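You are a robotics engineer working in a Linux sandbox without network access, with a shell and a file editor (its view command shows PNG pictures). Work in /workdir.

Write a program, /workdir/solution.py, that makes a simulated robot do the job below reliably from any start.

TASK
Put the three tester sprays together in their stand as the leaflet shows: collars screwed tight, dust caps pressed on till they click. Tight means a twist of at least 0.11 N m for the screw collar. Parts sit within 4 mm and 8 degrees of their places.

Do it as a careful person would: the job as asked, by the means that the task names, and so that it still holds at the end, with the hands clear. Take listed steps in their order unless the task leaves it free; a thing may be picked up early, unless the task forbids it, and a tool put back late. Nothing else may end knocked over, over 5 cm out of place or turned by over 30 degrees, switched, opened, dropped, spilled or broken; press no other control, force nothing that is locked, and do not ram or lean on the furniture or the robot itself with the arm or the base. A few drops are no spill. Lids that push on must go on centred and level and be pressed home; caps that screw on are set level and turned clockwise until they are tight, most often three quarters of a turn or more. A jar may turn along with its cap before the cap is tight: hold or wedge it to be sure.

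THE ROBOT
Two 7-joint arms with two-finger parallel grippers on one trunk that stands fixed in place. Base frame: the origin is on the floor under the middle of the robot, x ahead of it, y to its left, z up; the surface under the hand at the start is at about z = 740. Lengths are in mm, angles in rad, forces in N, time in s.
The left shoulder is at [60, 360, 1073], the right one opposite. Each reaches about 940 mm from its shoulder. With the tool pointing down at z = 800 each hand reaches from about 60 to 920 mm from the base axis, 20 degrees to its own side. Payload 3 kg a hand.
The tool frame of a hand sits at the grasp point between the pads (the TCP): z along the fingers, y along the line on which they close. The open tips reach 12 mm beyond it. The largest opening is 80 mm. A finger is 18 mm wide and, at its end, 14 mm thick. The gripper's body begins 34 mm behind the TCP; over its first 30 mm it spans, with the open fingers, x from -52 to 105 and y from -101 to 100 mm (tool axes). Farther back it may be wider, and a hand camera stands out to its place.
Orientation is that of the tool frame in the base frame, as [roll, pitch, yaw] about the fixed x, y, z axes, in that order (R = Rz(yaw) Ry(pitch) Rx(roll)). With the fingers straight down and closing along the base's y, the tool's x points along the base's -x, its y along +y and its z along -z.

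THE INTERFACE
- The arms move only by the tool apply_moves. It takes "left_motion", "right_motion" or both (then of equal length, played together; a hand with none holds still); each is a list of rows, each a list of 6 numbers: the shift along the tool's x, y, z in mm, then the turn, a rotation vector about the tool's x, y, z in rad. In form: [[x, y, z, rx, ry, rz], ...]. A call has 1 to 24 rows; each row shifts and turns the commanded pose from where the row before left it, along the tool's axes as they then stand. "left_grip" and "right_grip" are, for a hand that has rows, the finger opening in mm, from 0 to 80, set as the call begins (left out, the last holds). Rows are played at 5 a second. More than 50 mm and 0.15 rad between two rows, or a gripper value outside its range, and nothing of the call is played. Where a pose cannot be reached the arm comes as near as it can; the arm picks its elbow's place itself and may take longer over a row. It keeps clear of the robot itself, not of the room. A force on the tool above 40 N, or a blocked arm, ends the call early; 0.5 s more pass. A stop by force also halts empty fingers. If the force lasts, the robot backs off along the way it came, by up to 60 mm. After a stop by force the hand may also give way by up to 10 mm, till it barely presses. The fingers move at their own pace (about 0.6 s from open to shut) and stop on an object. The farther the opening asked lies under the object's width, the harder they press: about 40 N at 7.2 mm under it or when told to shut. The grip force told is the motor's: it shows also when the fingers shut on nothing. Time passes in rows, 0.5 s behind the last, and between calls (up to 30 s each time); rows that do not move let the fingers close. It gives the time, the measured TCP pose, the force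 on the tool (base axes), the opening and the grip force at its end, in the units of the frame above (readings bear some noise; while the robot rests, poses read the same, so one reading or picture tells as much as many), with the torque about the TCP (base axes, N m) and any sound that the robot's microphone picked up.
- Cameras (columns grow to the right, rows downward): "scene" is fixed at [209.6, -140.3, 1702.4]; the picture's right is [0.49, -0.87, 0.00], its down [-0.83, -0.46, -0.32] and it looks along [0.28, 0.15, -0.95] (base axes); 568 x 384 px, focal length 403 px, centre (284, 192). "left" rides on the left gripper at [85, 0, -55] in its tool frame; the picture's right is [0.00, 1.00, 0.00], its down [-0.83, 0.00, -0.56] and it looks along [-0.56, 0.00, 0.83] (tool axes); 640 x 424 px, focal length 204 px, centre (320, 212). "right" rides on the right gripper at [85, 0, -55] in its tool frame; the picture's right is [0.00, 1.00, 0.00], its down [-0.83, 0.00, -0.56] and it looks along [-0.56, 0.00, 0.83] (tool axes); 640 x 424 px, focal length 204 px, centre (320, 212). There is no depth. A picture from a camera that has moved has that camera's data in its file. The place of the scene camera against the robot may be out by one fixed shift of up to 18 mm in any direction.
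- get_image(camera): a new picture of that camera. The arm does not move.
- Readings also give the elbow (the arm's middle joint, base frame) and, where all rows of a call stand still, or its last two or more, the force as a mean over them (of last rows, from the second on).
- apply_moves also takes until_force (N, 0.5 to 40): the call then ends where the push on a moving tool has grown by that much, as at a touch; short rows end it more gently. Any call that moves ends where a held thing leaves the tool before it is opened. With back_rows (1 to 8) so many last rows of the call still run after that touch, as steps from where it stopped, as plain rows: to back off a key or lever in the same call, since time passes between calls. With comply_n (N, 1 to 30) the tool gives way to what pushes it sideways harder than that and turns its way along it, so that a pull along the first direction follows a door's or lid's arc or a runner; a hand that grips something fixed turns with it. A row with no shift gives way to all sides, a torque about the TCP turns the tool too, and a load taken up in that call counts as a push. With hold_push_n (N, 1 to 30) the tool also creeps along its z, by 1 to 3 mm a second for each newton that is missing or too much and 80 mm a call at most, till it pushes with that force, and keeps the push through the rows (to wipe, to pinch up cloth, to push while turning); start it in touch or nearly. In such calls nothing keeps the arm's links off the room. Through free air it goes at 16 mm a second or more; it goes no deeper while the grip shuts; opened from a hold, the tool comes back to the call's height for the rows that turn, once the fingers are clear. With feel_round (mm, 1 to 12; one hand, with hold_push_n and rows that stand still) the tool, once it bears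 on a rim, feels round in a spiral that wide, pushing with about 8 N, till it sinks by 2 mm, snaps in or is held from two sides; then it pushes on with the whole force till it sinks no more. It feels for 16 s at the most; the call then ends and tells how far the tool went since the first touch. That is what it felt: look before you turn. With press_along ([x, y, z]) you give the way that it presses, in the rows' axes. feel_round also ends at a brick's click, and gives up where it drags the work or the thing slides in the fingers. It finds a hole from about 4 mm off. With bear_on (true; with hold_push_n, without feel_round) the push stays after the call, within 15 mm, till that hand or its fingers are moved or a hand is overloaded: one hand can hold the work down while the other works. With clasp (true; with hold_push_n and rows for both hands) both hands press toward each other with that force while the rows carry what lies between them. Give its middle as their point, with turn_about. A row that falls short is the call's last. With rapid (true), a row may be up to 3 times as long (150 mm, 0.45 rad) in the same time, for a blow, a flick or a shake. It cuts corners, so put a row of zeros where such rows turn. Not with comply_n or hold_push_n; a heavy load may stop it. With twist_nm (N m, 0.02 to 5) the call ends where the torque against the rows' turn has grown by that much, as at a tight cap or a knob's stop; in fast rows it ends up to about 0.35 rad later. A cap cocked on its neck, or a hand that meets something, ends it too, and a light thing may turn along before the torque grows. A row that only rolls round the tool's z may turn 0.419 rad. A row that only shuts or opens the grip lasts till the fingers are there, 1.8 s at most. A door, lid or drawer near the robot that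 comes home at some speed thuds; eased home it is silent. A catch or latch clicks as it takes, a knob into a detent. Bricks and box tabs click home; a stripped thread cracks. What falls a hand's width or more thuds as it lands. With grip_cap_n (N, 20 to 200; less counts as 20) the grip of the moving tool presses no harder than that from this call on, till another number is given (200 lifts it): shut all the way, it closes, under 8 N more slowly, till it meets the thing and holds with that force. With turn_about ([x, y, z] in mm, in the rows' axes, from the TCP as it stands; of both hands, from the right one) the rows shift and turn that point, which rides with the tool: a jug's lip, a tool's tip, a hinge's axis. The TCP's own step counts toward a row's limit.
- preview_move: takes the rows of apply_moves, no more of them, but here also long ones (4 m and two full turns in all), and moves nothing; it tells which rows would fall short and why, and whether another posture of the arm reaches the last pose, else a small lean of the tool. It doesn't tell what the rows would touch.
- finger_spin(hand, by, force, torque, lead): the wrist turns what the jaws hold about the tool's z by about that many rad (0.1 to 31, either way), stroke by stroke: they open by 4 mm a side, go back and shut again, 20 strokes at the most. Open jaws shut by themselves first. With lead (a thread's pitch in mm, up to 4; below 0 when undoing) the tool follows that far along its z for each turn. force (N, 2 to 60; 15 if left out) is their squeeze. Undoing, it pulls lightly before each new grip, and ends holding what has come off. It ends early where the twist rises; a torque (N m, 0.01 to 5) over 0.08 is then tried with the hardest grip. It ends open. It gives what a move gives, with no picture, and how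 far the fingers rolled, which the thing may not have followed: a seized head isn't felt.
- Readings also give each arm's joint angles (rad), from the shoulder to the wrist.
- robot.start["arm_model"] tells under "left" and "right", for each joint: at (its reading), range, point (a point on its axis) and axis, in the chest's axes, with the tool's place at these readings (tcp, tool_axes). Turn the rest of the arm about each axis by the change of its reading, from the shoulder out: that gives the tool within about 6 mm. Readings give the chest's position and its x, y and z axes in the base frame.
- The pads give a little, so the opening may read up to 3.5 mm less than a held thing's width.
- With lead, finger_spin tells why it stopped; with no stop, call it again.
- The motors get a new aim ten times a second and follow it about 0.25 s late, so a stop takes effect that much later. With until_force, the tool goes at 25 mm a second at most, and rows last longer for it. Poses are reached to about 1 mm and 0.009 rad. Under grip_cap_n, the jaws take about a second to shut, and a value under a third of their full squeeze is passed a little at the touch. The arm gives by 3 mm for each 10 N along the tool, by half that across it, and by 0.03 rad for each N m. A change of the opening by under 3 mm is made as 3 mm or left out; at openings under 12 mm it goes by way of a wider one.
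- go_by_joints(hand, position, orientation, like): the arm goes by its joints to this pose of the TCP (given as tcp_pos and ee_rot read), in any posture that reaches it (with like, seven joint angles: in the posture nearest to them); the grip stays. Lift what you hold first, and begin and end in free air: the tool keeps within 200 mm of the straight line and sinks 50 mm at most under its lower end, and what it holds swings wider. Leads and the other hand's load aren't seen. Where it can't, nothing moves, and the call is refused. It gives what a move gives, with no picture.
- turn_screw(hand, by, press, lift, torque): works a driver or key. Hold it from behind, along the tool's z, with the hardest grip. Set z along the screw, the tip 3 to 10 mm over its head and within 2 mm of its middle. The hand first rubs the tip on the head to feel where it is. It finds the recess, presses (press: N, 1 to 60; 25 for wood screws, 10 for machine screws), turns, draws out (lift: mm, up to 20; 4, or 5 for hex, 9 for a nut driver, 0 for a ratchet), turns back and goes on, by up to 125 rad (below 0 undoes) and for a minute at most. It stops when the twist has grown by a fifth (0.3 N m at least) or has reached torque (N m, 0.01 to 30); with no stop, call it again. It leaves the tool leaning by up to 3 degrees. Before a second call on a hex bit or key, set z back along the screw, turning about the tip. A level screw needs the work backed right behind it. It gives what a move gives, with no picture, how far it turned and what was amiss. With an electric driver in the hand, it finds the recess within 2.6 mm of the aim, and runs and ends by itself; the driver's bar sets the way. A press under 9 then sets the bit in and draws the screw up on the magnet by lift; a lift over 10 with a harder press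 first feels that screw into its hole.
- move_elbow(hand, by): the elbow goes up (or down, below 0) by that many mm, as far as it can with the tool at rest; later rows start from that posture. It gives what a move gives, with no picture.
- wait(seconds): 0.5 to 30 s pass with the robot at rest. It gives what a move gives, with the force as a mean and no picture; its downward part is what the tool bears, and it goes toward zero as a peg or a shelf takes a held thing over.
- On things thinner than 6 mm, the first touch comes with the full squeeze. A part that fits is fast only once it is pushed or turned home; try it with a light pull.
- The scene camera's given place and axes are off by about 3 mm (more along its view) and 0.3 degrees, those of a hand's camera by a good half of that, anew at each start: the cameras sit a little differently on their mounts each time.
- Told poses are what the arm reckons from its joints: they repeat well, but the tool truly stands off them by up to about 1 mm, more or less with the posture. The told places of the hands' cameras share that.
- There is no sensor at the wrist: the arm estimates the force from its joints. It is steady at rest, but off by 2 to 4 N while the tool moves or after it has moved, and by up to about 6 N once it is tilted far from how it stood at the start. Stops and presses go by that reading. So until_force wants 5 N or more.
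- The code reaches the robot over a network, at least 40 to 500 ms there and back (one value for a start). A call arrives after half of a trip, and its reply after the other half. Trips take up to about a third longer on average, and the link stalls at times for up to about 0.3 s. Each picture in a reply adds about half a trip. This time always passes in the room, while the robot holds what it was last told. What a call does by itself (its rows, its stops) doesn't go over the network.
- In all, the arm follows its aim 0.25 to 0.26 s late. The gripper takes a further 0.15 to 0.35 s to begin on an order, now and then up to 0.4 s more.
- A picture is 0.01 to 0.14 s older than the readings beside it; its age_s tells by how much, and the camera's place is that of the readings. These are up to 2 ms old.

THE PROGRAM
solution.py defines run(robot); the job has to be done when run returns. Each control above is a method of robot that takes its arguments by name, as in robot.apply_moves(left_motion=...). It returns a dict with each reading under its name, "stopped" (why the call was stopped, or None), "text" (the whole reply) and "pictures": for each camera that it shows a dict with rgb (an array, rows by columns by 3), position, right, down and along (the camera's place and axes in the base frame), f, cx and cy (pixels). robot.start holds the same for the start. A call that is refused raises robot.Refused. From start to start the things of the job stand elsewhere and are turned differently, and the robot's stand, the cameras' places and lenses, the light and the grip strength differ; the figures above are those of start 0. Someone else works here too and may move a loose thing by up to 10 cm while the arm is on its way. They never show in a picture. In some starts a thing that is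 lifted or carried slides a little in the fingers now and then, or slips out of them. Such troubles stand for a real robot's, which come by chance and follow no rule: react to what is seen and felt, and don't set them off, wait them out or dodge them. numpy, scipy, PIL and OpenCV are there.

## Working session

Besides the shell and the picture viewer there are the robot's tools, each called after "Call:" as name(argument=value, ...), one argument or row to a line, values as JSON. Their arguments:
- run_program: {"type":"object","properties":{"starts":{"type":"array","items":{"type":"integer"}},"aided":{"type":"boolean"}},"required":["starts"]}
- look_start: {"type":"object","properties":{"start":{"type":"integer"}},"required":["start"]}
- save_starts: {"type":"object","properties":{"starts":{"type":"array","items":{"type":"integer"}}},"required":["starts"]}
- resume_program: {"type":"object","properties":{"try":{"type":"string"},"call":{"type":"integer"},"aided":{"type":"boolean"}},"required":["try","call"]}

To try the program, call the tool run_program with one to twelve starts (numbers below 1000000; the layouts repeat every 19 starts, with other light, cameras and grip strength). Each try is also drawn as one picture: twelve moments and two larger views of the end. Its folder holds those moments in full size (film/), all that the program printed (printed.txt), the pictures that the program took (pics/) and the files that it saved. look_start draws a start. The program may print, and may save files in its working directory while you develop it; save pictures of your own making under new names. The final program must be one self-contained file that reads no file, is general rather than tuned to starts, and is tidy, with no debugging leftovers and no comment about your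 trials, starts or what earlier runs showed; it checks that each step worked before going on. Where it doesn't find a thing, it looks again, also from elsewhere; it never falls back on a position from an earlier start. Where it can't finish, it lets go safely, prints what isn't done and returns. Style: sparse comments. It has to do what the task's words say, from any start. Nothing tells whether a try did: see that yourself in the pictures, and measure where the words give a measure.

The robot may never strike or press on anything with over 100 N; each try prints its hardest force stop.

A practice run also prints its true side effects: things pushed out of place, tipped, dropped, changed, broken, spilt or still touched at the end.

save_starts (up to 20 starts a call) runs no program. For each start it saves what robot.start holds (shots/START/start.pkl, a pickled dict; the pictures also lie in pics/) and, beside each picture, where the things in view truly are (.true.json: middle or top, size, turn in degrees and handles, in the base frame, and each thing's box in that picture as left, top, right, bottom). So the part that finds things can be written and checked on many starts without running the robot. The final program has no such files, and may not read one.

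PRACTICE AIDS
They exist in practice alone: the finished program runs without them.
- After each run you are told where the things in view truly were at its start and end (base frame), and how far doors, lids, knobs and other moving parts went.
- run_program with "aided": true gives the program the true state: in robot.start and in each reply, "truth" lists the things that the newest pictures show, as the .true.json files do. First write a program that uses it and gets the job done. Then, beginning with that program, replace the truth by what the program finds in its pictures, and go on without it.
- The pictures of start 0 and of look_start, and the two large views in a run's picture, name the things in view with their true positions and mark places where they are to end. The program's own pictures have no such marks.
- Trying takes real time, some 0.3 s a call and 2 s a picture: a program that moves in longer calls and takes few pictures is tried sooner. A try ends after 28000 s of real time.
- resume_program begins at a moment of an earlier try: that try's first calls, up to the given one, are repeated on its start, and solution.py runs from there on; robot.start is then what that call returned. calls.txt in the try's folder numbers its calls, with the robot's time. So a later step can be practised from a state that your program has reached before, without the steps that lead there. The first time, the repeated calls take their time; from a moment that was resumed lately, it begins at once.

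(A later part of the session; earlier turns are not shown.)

View /workdir/runs/047_start98/film.png

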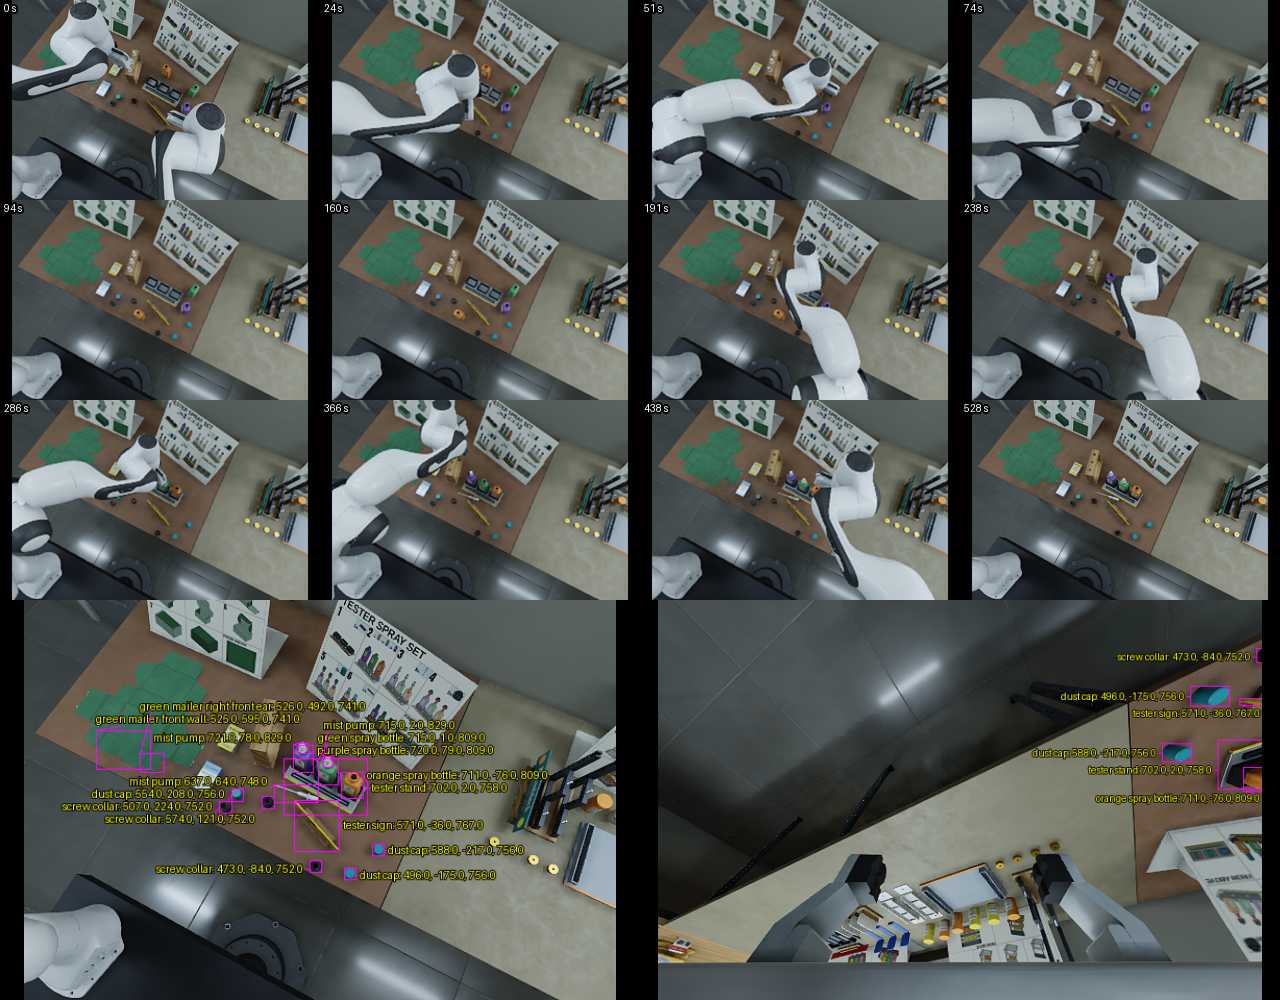

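```bash
cd /workdir && cat src/e_plan.py
```

```text
# ---------------------------------------------------------------- planning

def boxes(*rows):
    """Rounded boxes from rows of (x range, y range, z range, rounding)."""
    spans = np.array([row[:3] for row in rows], float)
    rounding = np.array([row[3] for row in rows], float)
    return spans.mean(2), abs(spans[..., 1] - spans[..., 0]) / 2 - rounding[:, None], rounding


def box_gaps(points, shape):
    middles, halves, rounding = shape
    if not len(points):
        return np.full(len(middles), 99.0)
    outside = abs(points[:, None] - middles) - halves
    return (np.linalg.norm(outside.clip(min=0), axis=-1) + outside.max(-1).clip(max=0)).min(0) - rounding


@functools.lru_cache(None)
def hand_boxes(opening):
    fingers = [((-9.5, 9.5), (side * opening / 2, side * (opening / 2 + thick)), zs, 0)
               for side in (-1, 1) for thick, zs in ((14.3, (-5, 12)), (20, (-14, -5)), (26, (-34, -14)))]
    return boxes(*fingers, ((-21, 21), (-104, 104), (-80, -34), 4), ((-32, 32), (-104, 104), (-110, -70), 8),
                 ((-53, -20), (-17, 17), (-81, -45), 0), ((76, 111), (-17, 17), (-84, -46), 4),
                 ((20, 85), (-8, 8), (-105, -62), 0), ((-32, 32), (-94, 82), (-158, -108), 10),
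                 ((-47, 47), (-47, 47), (-270, -108), 28))


FINGER_BOXES = 6


def gaps(arm, pose, opening, cloud):
    """How far each part of the hand and the forearm stays from the cloud and from the table."""
    middles, halves, rounding = shape = hand_boxes(round(opening))
    near = (cloud - pose.pos) @ pose.axes
    near = near[(abs(near - [28, 0, -128]) < [110, 130, 166]).all(1)]
    floor = pose.pos[2] + middles @ pose.axes[2] - halves @ abs(pose.axes[2]) - rounding - TABLE
    floor[:FINGER_BOXES] = 99
    wrist, forearm, _, _ = arm.posture(pose)
    balls = wrist - np.outer([-45, 0, 60, 120, 180], forearm)
    tall = cloud[cloud[:, 2] > balls[:, 2].min() - 90]
    arm_gap = np.linalg.norm(tall[:, None] - balls, axis=-1).min(initial=200) - 56
    return np.r_[np.minimum(box_gaps(near, shape), floor), min(arm_gap, balls[:, 2].min() - 62 - TABLE)]


def load_gap(load, cloud):
    near = load.local(cloud)
    shape = boxes(*[(*zip(s.points.min(0), s.points.max(0)), 0) for s in load.solids])
    return box_gaps(near[(abs(near) < 170).all(1)], shape).min()


def crowding(gap):
    return 10 * ((1 - gap.clip(max=20) / 20) ** 3).sum()


class Part:
    """How one kind of part is handled. Heights are over its foot.

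    stroke: how far over its seat its foot starts; play: how far off the seat's height it may come to rest;
    slack: how far off centre it still goes in."""

    def __init__(self, height, grasp, widths, symmetry, stroke, play, slack, pitches):
        self.height, self.grasp, self.widths, self.symmetry = height, grasp, widths, symmetry
        self.stroke, self.play, self.slack, self.pitches = stroke, play, slack, pitches

    def width(self, twist):
        return self.widths[round(twist / (math.pi / 2)) % len(self.widths)]

    def fills(self, opening, twist):
        return abs(opening - self.width(twist)) < min(4, self.width(twist) / 2)


LEANS = (0, 10, -10, 20, -20, 28, -28)
STEEP_LEANS = LEANS + (-40, -50)
FINE_LEANS = STEEP_LEANS + (5, -5, 15, -15, 24, -24, 32, -32, -36)
PARTS = {**{tone: Part(118, 88, (36, 50), math.pi, 36, 12, 2.0, LEANS) for tone in COLOURS},
         'pump': Part(138, 128, (14,), 2 * math.pi, 120, 19, 3.0, LEANS),
         'collar': Part(24, 14, (31,), None, 45, 2.5, 0.75, (0,)),
         'cap': Part(32, 22, (27,), None, 34, 3, 0.85, (0,)),
         'sign': Part(34, 37, (4, 180), math.pi, 18, 4.8, 1.7, (-72, -66, -60)),
         'pump holder': Part(138, 121, (156, 43), math.pi, 20, 4, 3.0, (0, 10, -10))}
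SIGN_END = 89.0
# The heights at which a part that lies in a tight place can be taken.
HOLDS = {**dict.fromkeys(COLOURS, (20, 38, 56, 74, 88)), 'pump': (90, 100, 128)}
EASY = 14.0

Plan = collections.namedtuple('Plan', 'cost arm thing goal pick place')


def cost_of(plan):
    return plan.cost if plan else math.inf


def grasp_pose(thing, yaw, pitch, hold=None):
    pos = thing.world((hold or PARTS[thing.kind].grasp) * UP) + 7 * UP * (thing.fallen and thing.kind in COLOURS)
    pos[2] = max(pos[2], TABLE + 12.4 * math.cos(pitch) + 9.5 * abs(math.sin(pitch)) + 1.6)
    return Pose(pos + spin(yaw) @ [SIGN_END, 0, 0] * (thing.kind == 'sign'), yaw, pitch)


def free_width(thing, twist):
    return PARTS[thing.kind].width(twist) + (6 if thing.kind == 'sign' else 9)


def open_width(thing, twist):
    if thing.kind == 'sign':
        return free_width(thing, twist) + 8 * (not thing.seated)
    return PARTS[thing.kind].width(twist) + (14 if thing.fallen else 22)


def rate_poses(arm, thing, pitch, cloud, placing=False, hold=None):
    """The poses in which the arm can hold the thing where it is, with their costs."""
    kind, part = thing.kind, PARTS[thing.kind]
    count, slant = (4, 0.4) if part.symmetry == math.pi else (36 if part.symmetry or placing else 72, 0.1)
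    cloud = cloud[np.linalg.norm(cloud[:, :2] - thing.pos[:2], axis=1) < 420]
    lift = max(part.stroke + 20, TABLE + 70 - thing.pos[2]) if placing or not thing.fallen else 100
    rated = []
    for twist, laps in itertools.product(np.arange(count) * 2 * math.pi / count, (-1, 0, 1)):
        line = thing.axes @ spin(twist)[:, 1]
        pose = grasp_pose(thing, heading(line) + 2 * math.pi * laps, pitch, hold)
        facing = pose.yaw - arm.bearing(thing.pos)
        top = pose.shifted(lift * UP)
        if abs(line[2]) > slant or abs(facing) > 3.8 or part.width(twist) > 60 or \
                not (arm.reaches(pose) and arm.reaches(top)):
            continue
        gap = gaps(arm, pose, (free_width if placing else open_width)(thing, twist), cloud)
        if kind == 'sign' and thing.seated:
            gap[:FINGER_BOXES] += 8
        if gap[:FINGER_BOXES].min() > 1.5 and gap[FINGER_BOXES:].min() > 3.5:
            stretch = max(0, 60 - arm.posture(top)[2])
            rated.append((crowding(gap) + 0.8 * abs(facing) + 0.06 * stretch, pose))
    return rated


def rate_pitches(grasp):
    """The pitches at which a load can be set down, with their costs.

    A fallen collar or cap need not be quite upright, as it rights itself; at worst it is laid on its side."""
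    thing = grasp.thing
    if not thing.fallen or PARTS[thing.kind].symmetry:
        return [(0, round(grasp.pitch, 3))] * (-1.45 < grasp.pitch < 0.9)
    rated = []
    for pitch in np.radians((-60, -50, -35, -20, 0, 20, 28)):
        tilt = abs(wrap(pitch - grasp.pitch))
        if tilt < (0.6 if thing.kind == 'collar' else 0.4):
            rated.append((10 * tilt, pitch))
        elif abs(tilt - math.pi / 2) < 0.37 and -0.9 < pitch < 0.4:
            rated.append((40, pitch))
    return rated


def turned_right(goal, yaw):
    symmetry = PARTS[goal.kind].symmetry
    matters = goal.seated and symmetry or goal.kind == 'pump holder'
    return not matters or abs(wrap(yaw - goal.yaw, symmetry if goal.seated else 2 * math.pi)) < 0.1


def wrong_turn_cost(goal, yaw):
    """A pump's nozzle should face the front if it can; other parts must fit their seats."""
    return 0 if turned_right(goal, yaw) else 12 if goal.kind == 'pump' else math.inf


class Scene:
    """What is known to stand on the table."""

    def __init__(self, arms):
        self.arms, self.things, self.clutter = arms, [], np.zeros((0, 3))
        # Where the holders stood before the robot moved them.
        self.homes = {}

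    def all(self, *kinds):
        return [thing for thing in self.things if thing.kind in kinds]

    def loose(self, *kinds):
        return [thing for thing in self.all(*kinds) if not thing.seated]

    def one(self, kind):
        return self.all(kind)[0]

    def riders(self, thing):
        return [other for other in self.things if other.base is thing]

    def relocate(self, thing, to):
        for rider in self.riders(thing):
            rider.pos, rider.axes = to.world(thing.local(rider.pos)), to.axes @ thing.axes.T @ rider.axes
        thing.pos, thing.axes = to.pos, to.axes

    def cloud(self, without=(), extra=()):
        return np.vstack([self.clutter] + [t.skin() for t in [*self.things, *extra] if t not in without])

    def stack(self, place):
        return [t for t in self.things if t.seated and norm(t.pos[:2] - place[:2]) < 12]

    def seat(self, kind, index):
        """The part as it is to stand in its place."""
        stand = self.one('stand')
        place = stand.world(SLOT if kind == 'sign' else POCKETS[index] + SEAT_HEIGHTS.get(kind, 0) * UP)
        goal = Thing(kind, place, stand.yaw)
        goal.base, goal.index = stand, index
        return goal

    def open_seats(self, kind):
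        """The seats that are ready for a part of the kind."""
        if not self.all('stand'):
            return []
        if kind in COLOURS or kind == 'sign':
            return [self.seat(kind, COLOURS.index(kind) if kind in COLOURS else 0)]
        seats = [self.seat(kind, index) for index in range(3)] if kind in SEAT_HEIGHTS else []
        return [seat for seat in seats if len(self.stack(seat.pos)) == 1 + list(SEAT_HEIGHTS).index(kind)]

    def open_holes(self):
        """A pump as it would stand in each empty hole of its holder."""
        holes = []
        for holder, place in itertools.product(self.all('pump holder'), RACK):
            hole = Thing('pump', holder.world(place), holder.yaw)
            hole.base = holder
            if all(norm(hole.pos - pump.pos) > 9 for pump in self.riders(holder)):
                holes.append(hole)
        return holes

    def settle(self, thing):
        """Notes it if the thing stands in a seat."""
        for seat in self.open_seats(thing.kind):
            if norm((thing.pos - seat.pos) * [1, 1, 0.4]) < 5 and not thing.fallen:
                for under in self.stack(seat.pos):
                    under.solids = [solid for solid in under.solids if solid.tone != 'mouth']
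                thing.base, thing.index = seat.base, seat.index

    def sprays(self):
        return [self.seat(kind, index) for index, tone in enumerate(COLOURS) for kind in (tone, 'collar', 'cap')]

    def plan(self, thing, goal, pitches=None, without=()):
        """The best arm and poses to take the thing to the goal, or None."""
        pitches, best = pitches or (STEEP_LEANS if thing.fallen else PARTS[thing.kind].pitches), None
        without = [thing, *self.riders(thing), *without]
        here, there = self.cloud(without), self.cloud(without + self.stack(goal.pos))
        places = functools.lru_cache(None)(lambda arm, pitch: rate_poses(arm, goal, pitch, there, placing=True))
        for pitch, arm in itertools.product(pitches, self.arms):
            base = 0.2 * abs(pitch - pitches[0]) + 3 * (pitch != pitches[0]) + 1.5 * arm.parked
            if base > cost_of(best):
                continue
            options = []
            for pick_cost, pick in rate_poses(arm, thing, math.radians(pitch), here):
                grasp = Grasp(thing, pick.pos, pick.axes)
                options += [(base + pick_cost + lean_cost + place_cost + 0.3 * abs(place.yaw - pick.yaw)
                             + wrong_turn_cost(goal, place.yaw + grasp.twist), pick, place)
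                            for lean_cost, lean in rate_pitches(grasp) for place_cost, place in places(arm, lean)]
            for cost, pick, place in sorted(options, key=lambda option: option[0])[:30]:
                if cost < cost_of(best) and arm.swings(pick, place):
                    best = Plan(cost, arm, thing, goal, pick, place)
        return best

    def plan_place(self, arm, goal):
        """The best yaw at which the arm can bring what it holds to the goal, or None."""
        grasp = arm.grasp
        cloud = self.cloud([grasp.thing, *self.riders(grasp.thing), *self.stack(goal.pos)])
        rated = [(cost + wrong_turn_cost(goal, pose.yaw + grasp.twist) + 0.3 * abs(pose.yaw - arm.aim.yaw)
                  + 30 * (not arm.swings(arm.aim.shifted(-30 * UP), pose)), pose.yaw)
                 for cost, pose in rate_poses(arm, goal, grasp.pitch, cloud, placing=True)]
        cost, yaw = min(rated, default=(math.inf, None))
        return yaw if cost < math.inf else None

    def free_turn(self, arm, pose, opening):
        """The widest span of yaws about the pose through which the hand can turn: (lowest, highest)."""
        cloud = self.cloud(self.stack(pose.pos))
        cloud = cloud[np.linalg.norm(cloud - pose.pos, axis=1) < 300]
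        ends = []
        for step in (-0.1, 0.1):
            turned = Pose(pose.pos, pose.yaw + step)
            while arm.posture(turned)[3] > 0.25 and gaps(arm, turned, opening, cloud).min() > 3:
                turned = Pose(pose.pos, turned.yaw + step)
            ends.append(turned.yaw - step)
        return ends

    def behind(self, places):
        way = places[..., :2] - self.one('stand').pos[:2]
        return (way[..., 0] > 30) & (abs(way[..., 1]) < 190)

    def awkward(self, thing):
        """Whether the thing lies behind the stand, or will be hard to take from above once the sprays stand."""
        cloud = self.cloud([thing, *self.loose(*COLOURS)], self.sprays())
        return self.behind(thing.pos) or \
            all(cost > EASY for arm in self.arms for cost, _ in rate_poses(arm, thing, 0, cloud))

    def free_spots(self, thing, count, without=()):
        """The thing as it could stand on bare table near the robot, best first."""
        places = spots(range(300, 640, 15), range(-390, 391, 15))
        cloud = self.cloud([thing, *without], self.sprays() * (not thing.fallen) + list(self.homes.values()))
        low, tall = (cKDTree(part[:, :2]).query(places)[0] for part in (cloud, cloud[cloud[:, 2] > TABLE + 48]))
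        room = np.minimum(low, tall - 45) * ~self.behind(places)
        merit = np.where(room > 42, room.clip(max=70), -np.inf) - 0.05 * np.linalg.norm(places - [520, 0], axis=1)
        found = []
        while len(found) < count and merit.max() > -np.inf:
            place = places[merit.argmax()]
            found.append(Thing(thing.kind, [*place, TABLE], heading(thing.axes[:, 1])))
            merit[np.linalg.norm(places - place, axis=1) < 100] = -np.inf
        return found

    def bare_pose(self, arm):
        """The nearest pose in which the arm stands its load on bare table."""
        grasp, here = arm.grasp, arm.aim
        load, cloud = grasp.load_at(here.pos, here.axes), self.cloud([grasp.thing, *self.riders(grasp.thing)])
        places = sorted(self.free_spots(grasp.thing, 5), key=lambda spot: norm(spot.pos - load.pos))
        poses = [grasp.pose_for([*load.pos[:2], TABLE], here.yaw)] + \
            [grasp.pose_for(spot.pos, here.yaw + swing) for spot in places for swing in (0, 0.8, -0.8, 1.6, -1.6)]
        for pose in poses:
            if arm.reaches(pose) and gaps(arm, pose, arm.opening + 9, cloud).min() > 3 and \
                    load_gap(grasp.load_at(pose.pos, pose.axes), cloud) > 4:
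                return pose
        return poses[min(1, len(poses) - 1)]

    def plan_aside(self, thing, without=()):
        """A plan that takes the thing from a tight or distant place to one from which it reaches its seat."""
        if thing.fallen and thing.kind in HOLDS:
            return self.plan_upright(thing, without) or self.plan_lay(thing, without)
        bottle = thing.kind in COLOURS
        seat = self.seat(thing.kind, COLOURS.index(thing.kind) if bottle else 1)
        for spot in self.free_spots(thing, 6):
            if cost_of(self.plan(spot, seat, without=[thing])) < EASY:
                plan = self.plan(thing, spot, LEANS if bottle else FINE_LEANS, without)
                if plan or abs(spot.pos[1]) < 150:
                    return plan
        return None

    def plan_upright(self, thing, without=()):
        """A plan that stands a fallen bottle on the table, or a fallen pump in its seat."""
        if thing.kind == 'pump':
            goals = self.open_seats('pump')[:1]
        else:
            cloud, goals = self.cloud([thing, *without]), self.free_spots(thing, 4, without)
            if not any(rate_poses(arm, thing, pitch, cloud) for arm in self.arms for pitch in np.radians(STEEP_LEANS)):
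                return None
            goals = [goal.copy(yaw=yaw) for goal in goals for yaw in (0, math.pi / 4)]
        plans = (self.plan(thing, goal, without=without) for goal in goals)
        return next((plan for plan in plans if cost_of(plan) < 3 * EASY), None)

    def plan_lay(self, thing, without=()):
        """A plan that takes a fallen bottle or pump by any hold and lays it where it can be stood up."""
        without = [thing, *without]
        cloud = self.cloud(without)
        picks = [(cost + 0.1 * abs(pitch), arm, pick)
                 for arm, pitch, hold in itertools.product(self.arms, STEEP_LEANS, HOLDS[thing.kind])
                 for cost, pick in rate_poses(arm, thing, math.radians(pitch), cloud, hold=hold)]
        swings = np.radians((0, 45, -45, 90, -90, 135, -135, 180))
        for spot, swing in itertools.product(self.free_spots(thing, 4, without), swings):
            for cost, arm, pick in sorted(picks, key=lambda option: option[0])[:12]:
                grasp = Grasp(thing, pick.pos, pick.axes)
                place = Pose(spot.pos, pick.yaw + swing, wrap(grasp.pitch + math.pi / 2, math.pi))
                load = grasp.load_at(place.pos, place.axes)
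                shift = np.r_[(spot.pos - load.skin().mean(0))[:2], TABLE - load.skin()[:, 2].min()]
                place, load = place.shifted(shift), load.copy(load.pos + shift)
                if load_gap(load, cloud) < 12:
                    break
                if arm.reaches(place) and arm.swings(pick, place) and \
                        gaps(arm, place.shifted(2 * UP), 62, cloud).min() > 5:
                    if self.plan_upright(load, without):
                        return Plan(cost, arm, thing, load, pick, place)
                    break
        return None

    def plan_room(self, thing):
        """A plan that sets the pump holder down where it no longer keeps the hand from the thing, or None."""
        holder = self.one('pump holder')
        along = [holder, *self.riders(holder)]
        freed = norm(thing.pos - holder.pos) < 220 and self.plan_aside(thing, along)
        if cost_of(freed) > (3 if thing.fallen else 2) * EASY:
            return None
        others = self.cloud(along, [freed.goal])
        for shift in sorted(spots(range(-300, 121, 20), range(-440, 201, 20)), key=norm):
            spot = holder.copy(holder.pos + [*shift, 0])
            if norm(spot.pos - freed.goal.pos) < 190 or load_gap(spot, others) < 12:
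                continue
            filled = np.vstack([spot.skin(), spot.skin() + 30 * UP])
            if gaps(freed.arm, freed.pick, 55, filled).min() > 14:
                plan = self.plan(holder, spot)
                if cost_of(plan) < 2 * EASY:
                    return plan
        return None

    def plan_drag(self, bottle):
        """How two fingertips slide a fallen bottle to where it can be taken: arm, poses, the bottle there; or None."""
        over = np.r_[bottle.world(48 * UP)[:2], bottle.skin()[:, 2].max() + 12]
        cloud, yaw = self.cloud([bottle]), wrap(heading(bottle.axes[:, 2]), math.pi)
        if over[2] > TABLE + 70:
            return None
        room = min(load_gap(bottle, cloud) - 3, 5)
        steps = sorted(itertools.product((0, 1, -1), repeat=3), key=norm)[1:19]
        queue = [(arm, yaw + flip, [(0, 0, 0)]) for arm in self.arms for flip in (0, math.pi, -math.pi)]
        tried = set()
        for arm, first_yaw, nodes in itertools.islice(queue, 12000):
            poses = [Pose(over + spin(yaw) @ [15 * x, 15 * y, 0], first_yaw + 0.15 * swing) for x, y, swing in nodes]
            swing = spin(poses[-1].yaw - first_yaw)
            moved = Thing(bottle.kind, poses[-1].pos + swing @ (bottle.pos - over), axes=swing @ bottle.axes)
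            gap = load_gap(moved, cloud)
            if gap < room or not arm.reaches(poses[-1].shifted(50 * UP)) or gaps(arm, poses[-1], 45, cloud).min() < 4:
                continue
            if gap > 15 and len(nodes) > 2 and not any(np.mod(nodes[-1], 2)) and self.plan_aside(moved, [bottle]):
                return arm, poses, moved
            for step in steps:
                node = tuple(np.add(nodes[-1], step))
                if (arm, first_yaw, node) not in tried:
                    tried.add((arm, first_yaw, node))
                    queue.append((arm, first_yaw, nodes + [node]))
        return None

    def plan_push(self):
        """An arm and two poses that push the sign's holder just far enough from the sprays to take the sign."""
        sign, holder, stand = self.one('sign'), self.one('sign holder'), self.one('stand')
        cloud, home = self.cloud([sign, holder]), self.homes['sign holder']
        ahead = sign.yaw + math.pi / 2 + math.pi * (sign.local(stand.pos)[1] < 0)
        options = itertools.product(range(0, 45, 4), np.radians(range(-24, 25, 6)))
        options = sorted(options, key=lambda option: option[0] + 80 * abs(option[1]))
        for limit, (shift, swing) in itertools.product((EASY + 3, 1.5 * EASY), options):
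            moved = sign.copy(sign.pos - spin(ahead) @ [shift, 0, 0], sign.yaw + swing)
            under = holder.copy(holder.pos + moved.pos - sign.pos, holder.yaw + swing)
            if norm(under.pos - home.pos) > 40 or abs(wrap(under.yaw - home.yaw, math.pi)) > 0.43 or \
                    shift < 45 * abs(swing) or load_gap(under, cloud) < 4:
                continue
            if cost_of(self.plan(moved, self.seat('sign', 0), (-72,), [sign, holder])) > limit:
                continue
            for pitch, arm in itertools.product(np.radians((0, 10, 20, 28)), self.arms):
                yaw = wrap(ahead)
                tip = Pose((0, 0, 0), yaw, pitch).axes @ [9.5, 0, 12]
                start = Pose(holder.pos + spin(yaw) @ [14, 0, 0] + 13 * UP - tip, yaw, pitch)
                end = Pose(under.pos + spin(yaw + swing) @ ([8, 0, 13] - tip @ spin(yaw)), yaw + swing, pitch)
                if all(arm.reaches(pose) and gaps(arm, pose, 60, cloud)[FINGER_BOXES:].min() > 6
                       for pose in (start, end)):
                    return arm, start, end
        return None
```

```bash
cd /workdir && cat src/a_geometry.py
```

```text
"""Puts three tester sprays together in their stand: bottles, pumps, collars, caps, then the sign."""
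import collections
import functools
import itertools
import math
import re

import cv2
import numpy as np
from scipy import ndimage
from scipy.optimize import least_squares
from scipy.spatial import ConvexHull, cKDTree
from scipy.spatial.transform import Rotation

TABLE = 740.0
UP = np.array([0.0, 0.0, 1.0])


# ---------------------------------------------------------------- shapes

def spin(yaw):
    c, s = math.cos(yaw), math.sin(yaw)
    return np.array([[c, -s, 0], [s, c, 0], [0, 0, 1.0]])


def turn(vector):
    return Rotation.from_rotvec(vector).as_matrix()


def wrap(angle, period=2 * math.pi):
    return (angle + period / 2) % period - period / 2


def heading(line):
    """The yaw of a hand that closes along the line."""
    return math.atan2(-line[0], line[1])


def norm(vector):
    return float(np.linalg.norm(vector))


class Solid:
    """A convex piece of one colour."""

    def __init__(self, points, tone):
        points = np.asarray(points, float)
        hull = ConvexHull(points)
        planes = np.unique(hull.equations.round(5), axis=0)
        self.points, self.faces, self.tone = points[hull.vertices], points[hull.simplices], tone
        self.normals, self.offsets = planes[:, :3], planes[:, 3]
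        self.middle = self.points.mean(0)
        self.radius = np.linalg.norm(self.points - self.middle, axis=1).max()

    def cuts(self, eye, ends):
        rate = (ends - eye) @ self.normals.T + 1e-12
        share = -(self.normals @ eye + self.offsets) / rate
        enter = np.where(rate < 0, share, 0).max(1).clip(min=0)
        return enter < np.where(rate > 0, share, 1).min(1).clip(max=1)


def block(xs, ys, zs, tone):
    return Solid(list(itertools.product(xs, ys, zs)), tone)


def ring(radius, z, half=(0, 0), count=24):
    """A circle, or with half a rounded rectangle."""
    angles = (np.arange(count) + 0.5) * 2 * math.pi / count
    around = np.c_[np.cos(angles), np.sin(angles)]
    return np.c_[radius * around + np.sign(around) * half, np.full(count, float(z))]


def barrel(tone, *rings):
    return Solid(np.vstack([ring(*r) for r in rings]), tone)


def trough(x, y, inner, wall, floor, top, flare):
    """Four walls, each with a lip that leans out by flare (sideways, up)."""
    solids = []
    for axis, side in itertools.product((0, 1), (-1, 1)):
        def section(out, z, thickness):
            corners = [(side * (inner[axis] / 2 + out + t), end * (inner[1 - axis] / 2 + wall), z)
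                       for t in (0, thickness) for end in (-1, 1)]
            return [(x + c[axis], y + c[1 - axis], z) for c in corners]
        solids.append(Solid(section(0, floor, wall) + section(0, top, wall), 'black'))
        solids.append(Solid(section(0, top, wall) + section(flare[0], top + flare[1], flare[2]), 'black'))
    return solids


def bottle_shape(tone):
    half = (13.9, 6.8)
    return [barrel(tone, (9.1, 0, half), (11, 3, half), (11, 91.6, half), (9, 97.8, half), (5, 100.6, half)),
            barrel(tone, (11.9, 100.6), (11.9, 118)), barrel('mouth', (8.3, 117.9), (8.3, 118))]


COLOURS = ('purple', 'green', 'orange')
POCKETS = [np.array([x, 12.6, 10.0]) for x in (-78, 0, 78)]
SLOT = np.array([0, -27.5, 10.0])
SEAT_HEIGHTS = {'pump': 10.0, 'collar': 113.0, 'cap': 124.0}
RACK = [np.array([0, y, 14.0]) for y in (-48, 0, 48)]
SHAPES = {
    **{tone: bottle_shape(tone) for tone in COLOURS},
    'pump': [barrel('white', (7.15, 110), (7.15, 137), (5.5, 138)), barrel('white', (11.1, 108), (11.1, 110)),
             barrel('white', (2.1, 74), (6, 82), (6, 108)), barrel('white', (2.1, 0), (2.1, 74))],
    'collar': [barrel('black', (15.6, 0), (15.6, 15.6)), barrel('black', (11, 15.6), (11, 22.5), (9.2, 24))],
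    'cap': [barrel('teal', (13.5, 0), (13.5, 30.1), (11.7, 32))],
    'sign': [block((-90, 90), (-1.9, 1.9), (0, 34), 'yellow')],
    'stand': [block((-115, 115), (-47.5, 47.5), (0, 10), None),
              *[wall for x, y, _ in POCKETS for wall in trough(x, y, (51.5, 37.8), 4, 10, 32.1, (2.1, 1, 2.1))],
              *trough(*SLOT[:2], (181.1, 4.7), 4.2, 10, 13, (2.3, 3.2, 1.5))],
    'pump holder': [block((-30, 30), (-80, 80), (0, 8), 'wood'), block((-20, 20), (-78, 78), (112, 122), 'wood'),
                    block((-20, 20), (-78, -68), (8, 112), 'wood'), block((-20, 20), (68, 78), (8, 112), 'wood')],
    'sign holder': [block((-60, 60), (-20, 20), (0, 10), None), block((-50, 50), (-8, 8), (10, 18), None)],
    'leaflet': [Solid([(x, y, z) for x in (-215, 215) for y, z in ((-6, 0), (120, 268), (193, 0))], None)],
}


class Thing:
    """A shape at a place, by the middle of its foot. base: what it rides on; fast: it is right home."""

    def __init__(self, kind, pos, yaw=0.0, solids=None, axes=None):
        self.kind, self.pos = kind, np.array(pos, float)
        self.axes = spin(yaw) if axes is None else axes
        self.solids = solids or SHAPES[kind]
        self.base, self.index, self.fast = None, None, False

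    @property
    def yaw(self):
        return math.atan2(self.axes[1, 0], self.axes[0, 0])

    @property
    def fallen(self):
        return self.axes[2, 2] < 0.99

    @property
    def seated(self):
        return self.base is not None and self.base.kind == 'stand'

    def world(self, points):
        return np.asarray(points, float) @ self.axes.T + self.pos

    def local(self, points):
        return (np.asarray(points, float) - self.pos) @ self.axes

    def copy(self, pos=None, yaw=None):
        return Thing(self.kind, self.pos if pos is None else pos, solids=self.solids,
                     axes=self.axes if yaw is None else spin(yaw))

    def skin(self):
        return self.world(skin_of(self.kind))


@functools.lru_cache(None)
def skin_of(kind):
    """Points all over a shape's surface; the pump holder is closed, as nothing gets under its top from above."""
    gap = 10.0 if kind == 'leaflet' else 4.0
    points = []
    for solid in SHAPES[kind] + [block((-20, 20), (-78, 78), (8, 112), None)] * (kind == 'pump holder'):
        for a, b, c in solid.faces:
            n = int(max(norm(b - a), norm(c - a), norm(c - b)) / gap) + 1
            i, j = np.triu_indices(n + 1)
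            points.append(a + np.outer(i / n, b - a) + np.outer((j - i) / n, c - a))
    points = np.vstack(points)
    return points[np.unique(np.round(points / gap), axis=0, return_index=True)[1]]


def hand_shape(opening):
    """What the hand's own camera sees of it, in tool axes."""
    solids = [block((-20, 20), (-104, 104), (-110, -34), None)]
    for side in (-1, 1):
        def section(inner, outer, z):
            return [(x, side * (opening / 2 + y), z) for x in (-9.5, 9.5) for y in (inner, outer)]
        solids.append(Solid(section(0.8, 14.5, 10.5) + section(0.8, 14.5, -5), 'black'))
        solids.append(Solid(section(8, 15, -5) + section(12, 27, -22) + section(0, 27, -36), None))
    return solids
```

```bash
cd /workdir && sed -n 1,345p src/f_job.py
```

```text
# ---------------------------------------------------------------- the job

HIGH = TABLE + 305
PITCH = 3.0 / (2 * math.pi)
THREAD, WIND = 12.8, 0.25
REPEATS = 5
WANTED = {**dict.fromkeys(COLOURS, 1), 'pump holder': 1, 'stand': 1, 'sign': 1, 'leaflet': 2, 'cap': 3, 'collar': 3,
          'pump': 3}
# Two rounds of places to look from, for the left hand: x, y, yaw.
LOOKOUTS = (((400, 170, 0), (660, 170, 0), (560, 0, -1.05)), ((640, 300, -0.9), (720, 60, 0), (480, 20, 0.7)))
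SUPPORTS = {'pump': COLOURS, 'collar': COLOURS, 'cap': ('collar',)}


class Job:
    def __init__(self, robot):
        self.arms = [Arm(robot, 'right'), Arm(robot, 'left')]
        self.scene = Scene(self.arms)
        self.errand, self.blocked, self.retries, self.reseats = None, None, 0, 0
        self.doubted, self.silent = set(), set()
        # Things that may have fallen, each with the pictures that show it since.
        self.astray = {}

    # -- getting about

    def held(self):
        return [t for arm in self.arms if arm.grasp for t in (arm.grasp.thing, *self.scene.riders(arm.grasp.thing))]

    def standing(self, but=None):
        held = self.held()
        return [thing for thing in self.scene.things if thing not in held and thing is not but]

    def route(self, arm, goal, grip=None):
        """Goes up, across at the lowest height that is clear, and down."""
        cloud = self.scene.cloud(self.held())
        cloud = cloud[cloud[:, 2] > TABLE + 30]
        start, opening = arm.aim, max(arm.opening, grip or 0)
        if len(start.at_height(0).steps_to(goal.at_height(0), 14, 0.1)) < 2:
            return arm.move(goal, stride=25, rest=2, grip=grip)

        def clear(pose):
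            load = arm.grasp and arm.grasp.load_at(pose.pos, pose.axes)
            return gaps(arm, pose, opening, cloud).min() > 14 and \
                (not load or load.pos[2] > TABLE + 45 and load_gap(load.copy(load.pos - 10 * UP), cloud) > 9)

        lowest = max(min(start.pos[2], goal.pos[2]), TABLE + 90) if self.scene.things else HIGH
        for height in np.arange(lowest, max(lowest, HIGH + 30) + 1, 12):
            over = arm.crossing(*(arm.drawn_in(pose.at_height(height)) if height > pose.pos[2] else pose
                                  for pose in (start, goal)))
            if all(clear(pose) for pose in trace(over, 20, 0.2)):
                break
        if grip and gaps(arm, start, opening, cloud).min() < 8:
            arm.move(over[0])
        arm.move(*over, goal, rest=2, grip=grip)

    def park(self, arm):
        if not arm.parked:
            self.route(arm, Pose((330, arm.sign * 580, 1080), arm.sign * 0.5))
            arm.parked = True

    def travel(self, arm, goal, grip=None):
        for other in self.arms:
            if other is not arm:
                self.park(other)
        arm.parked = False
        self.route(arm, goal, grip)

    def look_from(self, arm, pose, grip=None):
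        self.travel(arm, pose, grip)
        return arm.look()

    def hover(self, arm, pose):
        """The pose raised by up to 45 mm, as far as the arm reaches."""
        raised = [pose.shifted(more * UP) for more in (45, 30, 15)]
        return next((high for high in raised if arm.reaches(high, 15)), raised[-1])

    def vantage(self, arm, pose):
        """A pose over the given one that is headed across it, as one heading leaves distances along it unsure."""
        cloud = self.scene.cloud(self.held())
        side = (1 if pose.yaw < arm.bearing(pose.pos) + 0.4 else -1) * (-1) ** self.retries
        swings = side * np.array([1.4, -1.4, 0.9, -0.9])
        for swing, more in itertools.product(swings, range(15 + 10 * self.retries, 140, 30)):
            turned = Pose(pose.pos + more * UP, pose.yaw + swing, pose.pitch * bool(arm.grasp))
            if arm.reaches(turned, 15) and gaps(arm, turned, 80, cloud).min() > 14 and arm.swings(turned, pose):
                return turned
        return self.hover(arm, pose)

    # -- looking

    def look_around(self, lookouts):
        views = []
        for arm in sorted(self.arms, key=lambda arm: arm.parked):
            taken = [self.look_from(arm, Pose((x, arm.sign * y, HIGH), arm.sign * yaw), None if arm.grasp else 80)
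                     for x, y, yaw in lookouts]
            if not arm.mount.any() and not arm.grasp:
                mount = calibrate(taken)
                arm.mount = arm.mount if mount is None else mount
                for view in taken:
                    view.remount(arm.mount)
            views += taken
        return views

    def survey(self):
        """Finds everything; looks again from other places for what doesn't show."""
        views = []
        for lookouts in LOOKOUTS:
            views += self.look_around(lookouts)
            missing = self.take_stock(views)
            if not missing:
                break
        self.scene.clutter = find_clutter(views, self.standing())
        # A thing that merely doesn't show now is looked for again when its turn comes.
        for kind in missing:
            things = self.scene.all(kind)
            if len(things) < WANTED[kind] or any(self.astray.get(thing) == [] for thing in things):
                raise Trouble(f'a {kind} was not found')

    def take_stock(self, views):
        missing = []
        for kind, count in WANTED.items():
            lost = [thing for thing in self.standing() if thing.kind == kind and kind != 'leaflet'
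                    and not thing.seated and not self.recognise(thing, views)]
            known = [thing for thing in self.standing() if thing not in lost and thing.base not in lost]
            new = count - len(self.scene.all(kind))
            if new and kind in PATTERNS:
                found = search(kind, new, views, known, ((650, 1100), (-300, 800)) if kind == 'leaflet' else BENCH)
                missing += [kind] * (new - len(found)) * (kind != 'leaflet')
                for thing in found:
                    self.add(thing)
                known += found
            for thing in lost:
                if self.find_again(thing, views, known):
                    known.append(thing)
                else:
                    missing.append(kind)
        return missing

    def recognise(self, thing, views):
        """Finds a known thing where it was last, or else in a seat or hole that it may have fallen into."""
        scene = self.scene
        if thing.kind == 'pump' and thing.base:
            return True
        places = [thing] * (thing not in self.astray) + scene.open_seats(thing.kind)
        for place in places + scene.open_holes() * (thing.kind == 'pump'):
            seen = self.locate(thing, views, moves_of(place) + shifts(0.3 * UP), place)
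            if seen:
                self.shift(thing, seen)
                thing.base = thing.base if place.seated else place.base
                scene.settle(thing)
                self.astray.pop(thing, None)
                return True
        return False

    def find_again(self, thing, views, known):
        """Searches the whole table for a thing that has been moved or has fallen."""
        if thing.kind not in BULKS:
            self.astray.pop(thing, None)
        found = thing.kind in PATTERNS and thing not in self.astray and search(thing.kind, 1, views, known)
        seen = found[0] if found else thing.kind in BULKS and search_fallen(thing.kind, views, known)
        if seen:
            self.shift(thing, seen)
            self.doubted.discard(thing)
            if not found:
                self.astray[thing] = views
        return bool(seen)

    def examine(self, thing):
        """Sees from close by, and from two sides, how a thing has come to rest."""
        views = self.astray.pop(thing)
        middle, cloud = thing.world(BULKS[thing.kind][0] * UP), self.scene.cloud()
        arm = self.arms[int(middle[1] > 0)]
        for rise, back in itertools.product(range(80, 220, 15), (0, 50, 100, 150)):
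            yaw = arm.bearing(middle) / 2
            over = Pose(middle + spin(yaw) @ [-back, 0, rise], yaw, back / 300)
            if arm.reaches(over, 15) and gaps(arm, over, 80, cloud).min() > 14:
                views = views + [self.look_from(arm, pose, 80) for pose in (self.vantage(arm, over), over)]
                seen = search_fallen(thing.kind, views, self.standing(but=thing), thing)
                if not seen:
                    raise Trouble(f'the {thing.kind} does not show from close by')
                self.shift(thing, seen)
                return self.scene.settle(thing)

    def add(self, thing):
        scene = self.scene
        scene.things.append(thing)
        if thing.kind == 'pump holder':
            thing.axes = spin(wrap(thing.yaw + math.pi / 2, math.pi) - math.pi / 2)
            scene.things += scene.open_holes()
        if thing.kind == 'sign':
            thing.base = Thing('sign holder', thing.pos - 10 * UP, thing.yaw)
            scene.things.append(thing.base)
            scene.homes['sign holder'] = thing.base.copy()

    def shift(self, thing, to):
        """Notes that the thing, with all that rides on it, stands elsewhere."""
        if thing.kind in ('pump holder', 'sign'):
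            to = to.copy(yaw=thing.yaw + wrap(to.yaw - thing.yaw, math.pi))
        if thing.kind == 'sign' and thing.base and not thing.seated:
            self.scene.relocate(thing.base, to.copy(to.pos - 10 * UP))
        self.scene.relocate(thing, to)

    def locate(self, thing, views, moves, place=None, latest=0.0):
        """The thing as the pictures show it near its known place, or near the one given; else None."""
        place = place or thing
        trial = place.copy()
        match = fit(trial, views, self.standing(but=thing), moves, limit=4)
        least = 0.28 if thing.kind == 'stand' else 0.4
        if match.points < 20 or match.share < least or match.latest < latest or norm(trial.pos - place.pos) > 14:
            return None
        return trial if place.fallen else trial.copy([*trial.pos[:2], place.pos[2]], trial.yaw)

    def sight(self, thing, views, surely=False):
        """Refines where the thing stands. surely: it can't have gone, even if it doesn't show."""
        across = abs(views[0].hand.axes[:, 1] @ views[-1].hand.axes[:, 1]) < 0.7
        moves = moves_of(thing) + shifts((2 if across else 0.3) * UP)
        if not across and views[-1].hand.axes[2, 2] > -0.5:
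            moves = sideways(views[-1])
        seen = self.locate(thing, views, moves, latest=0.3)
        if seen:
            self.shift(thing, seen)
        elif not surely:
            raise Trouble(f'the {thing.kind} is not where it was')

    def review(self, view):
        """Checks that the loose things near the hand still stand where they were seen."""
        things = self.standing()
        for thing in things:
            if not thing.base and thing not in self.doubted and norm(thing.pos - view.hand.pos) < 330:
                shown, share = view.presence(thing, things)
                if shown > 40 and share < 0.15:
                    self.doubted.add(thing)
                    raise Trouble(f'the {thing.kind} seems to have moved')

    def check_stand(self):
        """Looks whether the caps and the sign still stand in their places, and whether the sign stands level."""
        arm, stand, sign = min(self.arms, key=lambda arm: arm.parked), self.scene.one('stand'), self.scene.one('sign')
        front = stand.pos + [-70, 0, 230]
        view = self.look_from(arm, Pose(front, arm.bearing(front) / 2), 80)
        self.sight(stand, [view], surely=True)
        for thing in self.scene.all('cap', 'sign'):
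            shown, _ = view.presence(thing, self.standing())
            if shown > 40 and thing not in self.doubted and not self.locate(thing, [view], SLIDE):
                self.doubted.add(thing)
                thing.base = None
                raise Trouble(f'the {thing.kind} seems to have left its place')
        seen, moves = sign.copy(yaw=stand.yaw), SLIDE + shifts(2 * UP) + turns(0.002 * UP, 0.03 * sign.axes[:, 1])
        match = fit(seen, [view], self.standing(but=sign), moves, limit=4)
        sign.fast = match.points < 60 or abs(seen.axes[2, 0]) < 0.018

    def check_grasp(self, arm, view):
        """Sees how the load sits in the fingers, in which it may have slid."""
        grasp, held, (x, y, _) = arm.grasp, view.load, view.hand.axes.T
        if not arm.holds():
            raise Trouble(f'the {held.kind} has left the hand')
        if held.kind == 'sign' or grasp.thing.fallen:
            return
        moves, trials = shifts(1.5 * UP), []
        if held.kind not in ('pump', *COLOURS):
            moves += shifts(0.5 * x) + turns((0.015 if PARTS[held.kind].symmetry else 0.003) * y)
        for slide in range(0, 21, 5):
            view.carry(held.copy(held.pos - slide * UP))
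            match = fit(view.load, [view], [], moves, about=view.load.local(view.hand.pos))
            trials.append((match.merit * (1 if slide else 2.5), match, view.load))
        _, match, load = max(trials, key=lambda trial: trial[0])
        unsure = 8 if held.kind == 'pump' else 3.5 if PARTS[held.kind].symmetry else 0
        if match.points > 30 and match.share > 0.4 and norm(load.pos - held.pos) > unsure:
            arm.grasp = Grasp(grasp.thing, view.hand.pos, view.hand.axes, load)
            if abs(arm.grasp.pitch - grasp.pitch) < 0.06:
                arm.grasp.pitch = grasp.pitch
        view.carry(arm.grasp.load_at(view.hand.pos, view.hand.axes))

    # -- handling

    def grip(self, plan):
        arm, thing, part = plan.arm, plan.thing, PARTS[plan.thing.kind]
        line = plan.pick.axes[:, 1] @ thing.axes
        twist, clearance = heading(line), 55 if thing.fallen else part.height - part.grasp + 21
        hold = thing.local(plan.pick.pos)

        def pose(rise):
            yaw = plan.pick.yaw + wrap(heading(thing.axes @ line) - plan.pick.yaw)
            return Pose([*thing.world(hold)[:2], plan.pick.pos[2] + rise], yaw, plan.pick.pitch)

        views = [self.look_from(arm, self.vantage(arm, pose(clearance)), open_width(thing, twist))]
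        self.sight(thing, views)
        self.review(views[0])
        views.append(self.look_from(arm, pose(clearance)))
        self.sight(thing, views)
        arm.trim(pose(clearance), within=1.3)
        if arm.lower(arm.pos[2] - pose(0).pos[2], 8):
            raise Trouble(f'the hand touched something on its way down to the {thing.kind}')
        arm.set_grip(0)
        if not part.fills(arm.opening, twist):
            self.astray[thing] = []
            raise Trouble(f'the fingers missed the {thing.kind}')
        arm.grasp = Grasp(thing, arm.pos, arm.axes)
        arm.grasp.foot[1] = 0
        if part.symmetry == math.pi:
            arm.grasp.twist = wrap(round(arm.grasp.twist / (math.pi / 2)) * math.pi / 2)

    def pick(self, plan):
        arm, thing = plan.arm, plan.thing
        self.grip(plan)
        self.errand, thing.base, thing.fast = plan, None, False
        arm.move(arm.aim.shifted((120 if thing.kind == 'pump' and not thing.fallen else 30) * UP), stride=20)

    def sight_goal(self, goal, views):
        """Where the load's foot is to go, by what it is to stand on."""
        if not goal.seated:
            return goal
        self.sight(self.scene.one('stand'), views)
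        goal = self.scene.seat(goal.kind, goal.index)
        for under in self.scene.stack(goal.pos):
            if under.kind in SUPPORTS.get(goal.kind, ()):
                if len(views) > 1:
                    self.sight(under, views, surely=True)
                goal.pos[:2] = under.pos[:2]
        return goal

    def place(self, plan):
        """Brings the load to its goal and sets it down."""
        arm, thing, goal, part = plan.arm, plan.thing, plan.goal, PARTS[plan.thing.kind]
        if thing.fallen and not goal.seated:
            return self.set_down(arm, plan.place)
        goal = self.scene.seat(thing.kind, goal.index) if goal.seated else goal
        yaw = self.scene.plan_place(arm, goal)
        if yaw is None:
            raise Trouble(f'there is no room to set the {thing.kind} down')
        twist, stroke = yaw - goal.yaw, part.stroke if goal.seated else 20
        lead = goal.axes @ [0, -25, 0] * (thing.kind == 'sign')

        def pose(offset):
            return arm.grasp.pose_for(goal.pos + offset, yaw + wrap(goal.yaw + twist - yaw))

        snug = goal.seated and thing.kind in SUPPORTS
        views = [self.look_from(arm, (self.vantage if snug else self.hover)(arm, pose(lead + stroke * UP)))]
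        self.check_grasp(arm, views[0])
        goal = self.sight_goal(goal, views)
        self.review(views[0])
        views.append(self.look_from(arm, pose(lead + stroke * UP)))
        self.check_grasp(arm, views[1])
        goal = self.sight_goal(goal, views)
        clicks = arm.clicks
        if snug and thing.kind == 'collar':
```

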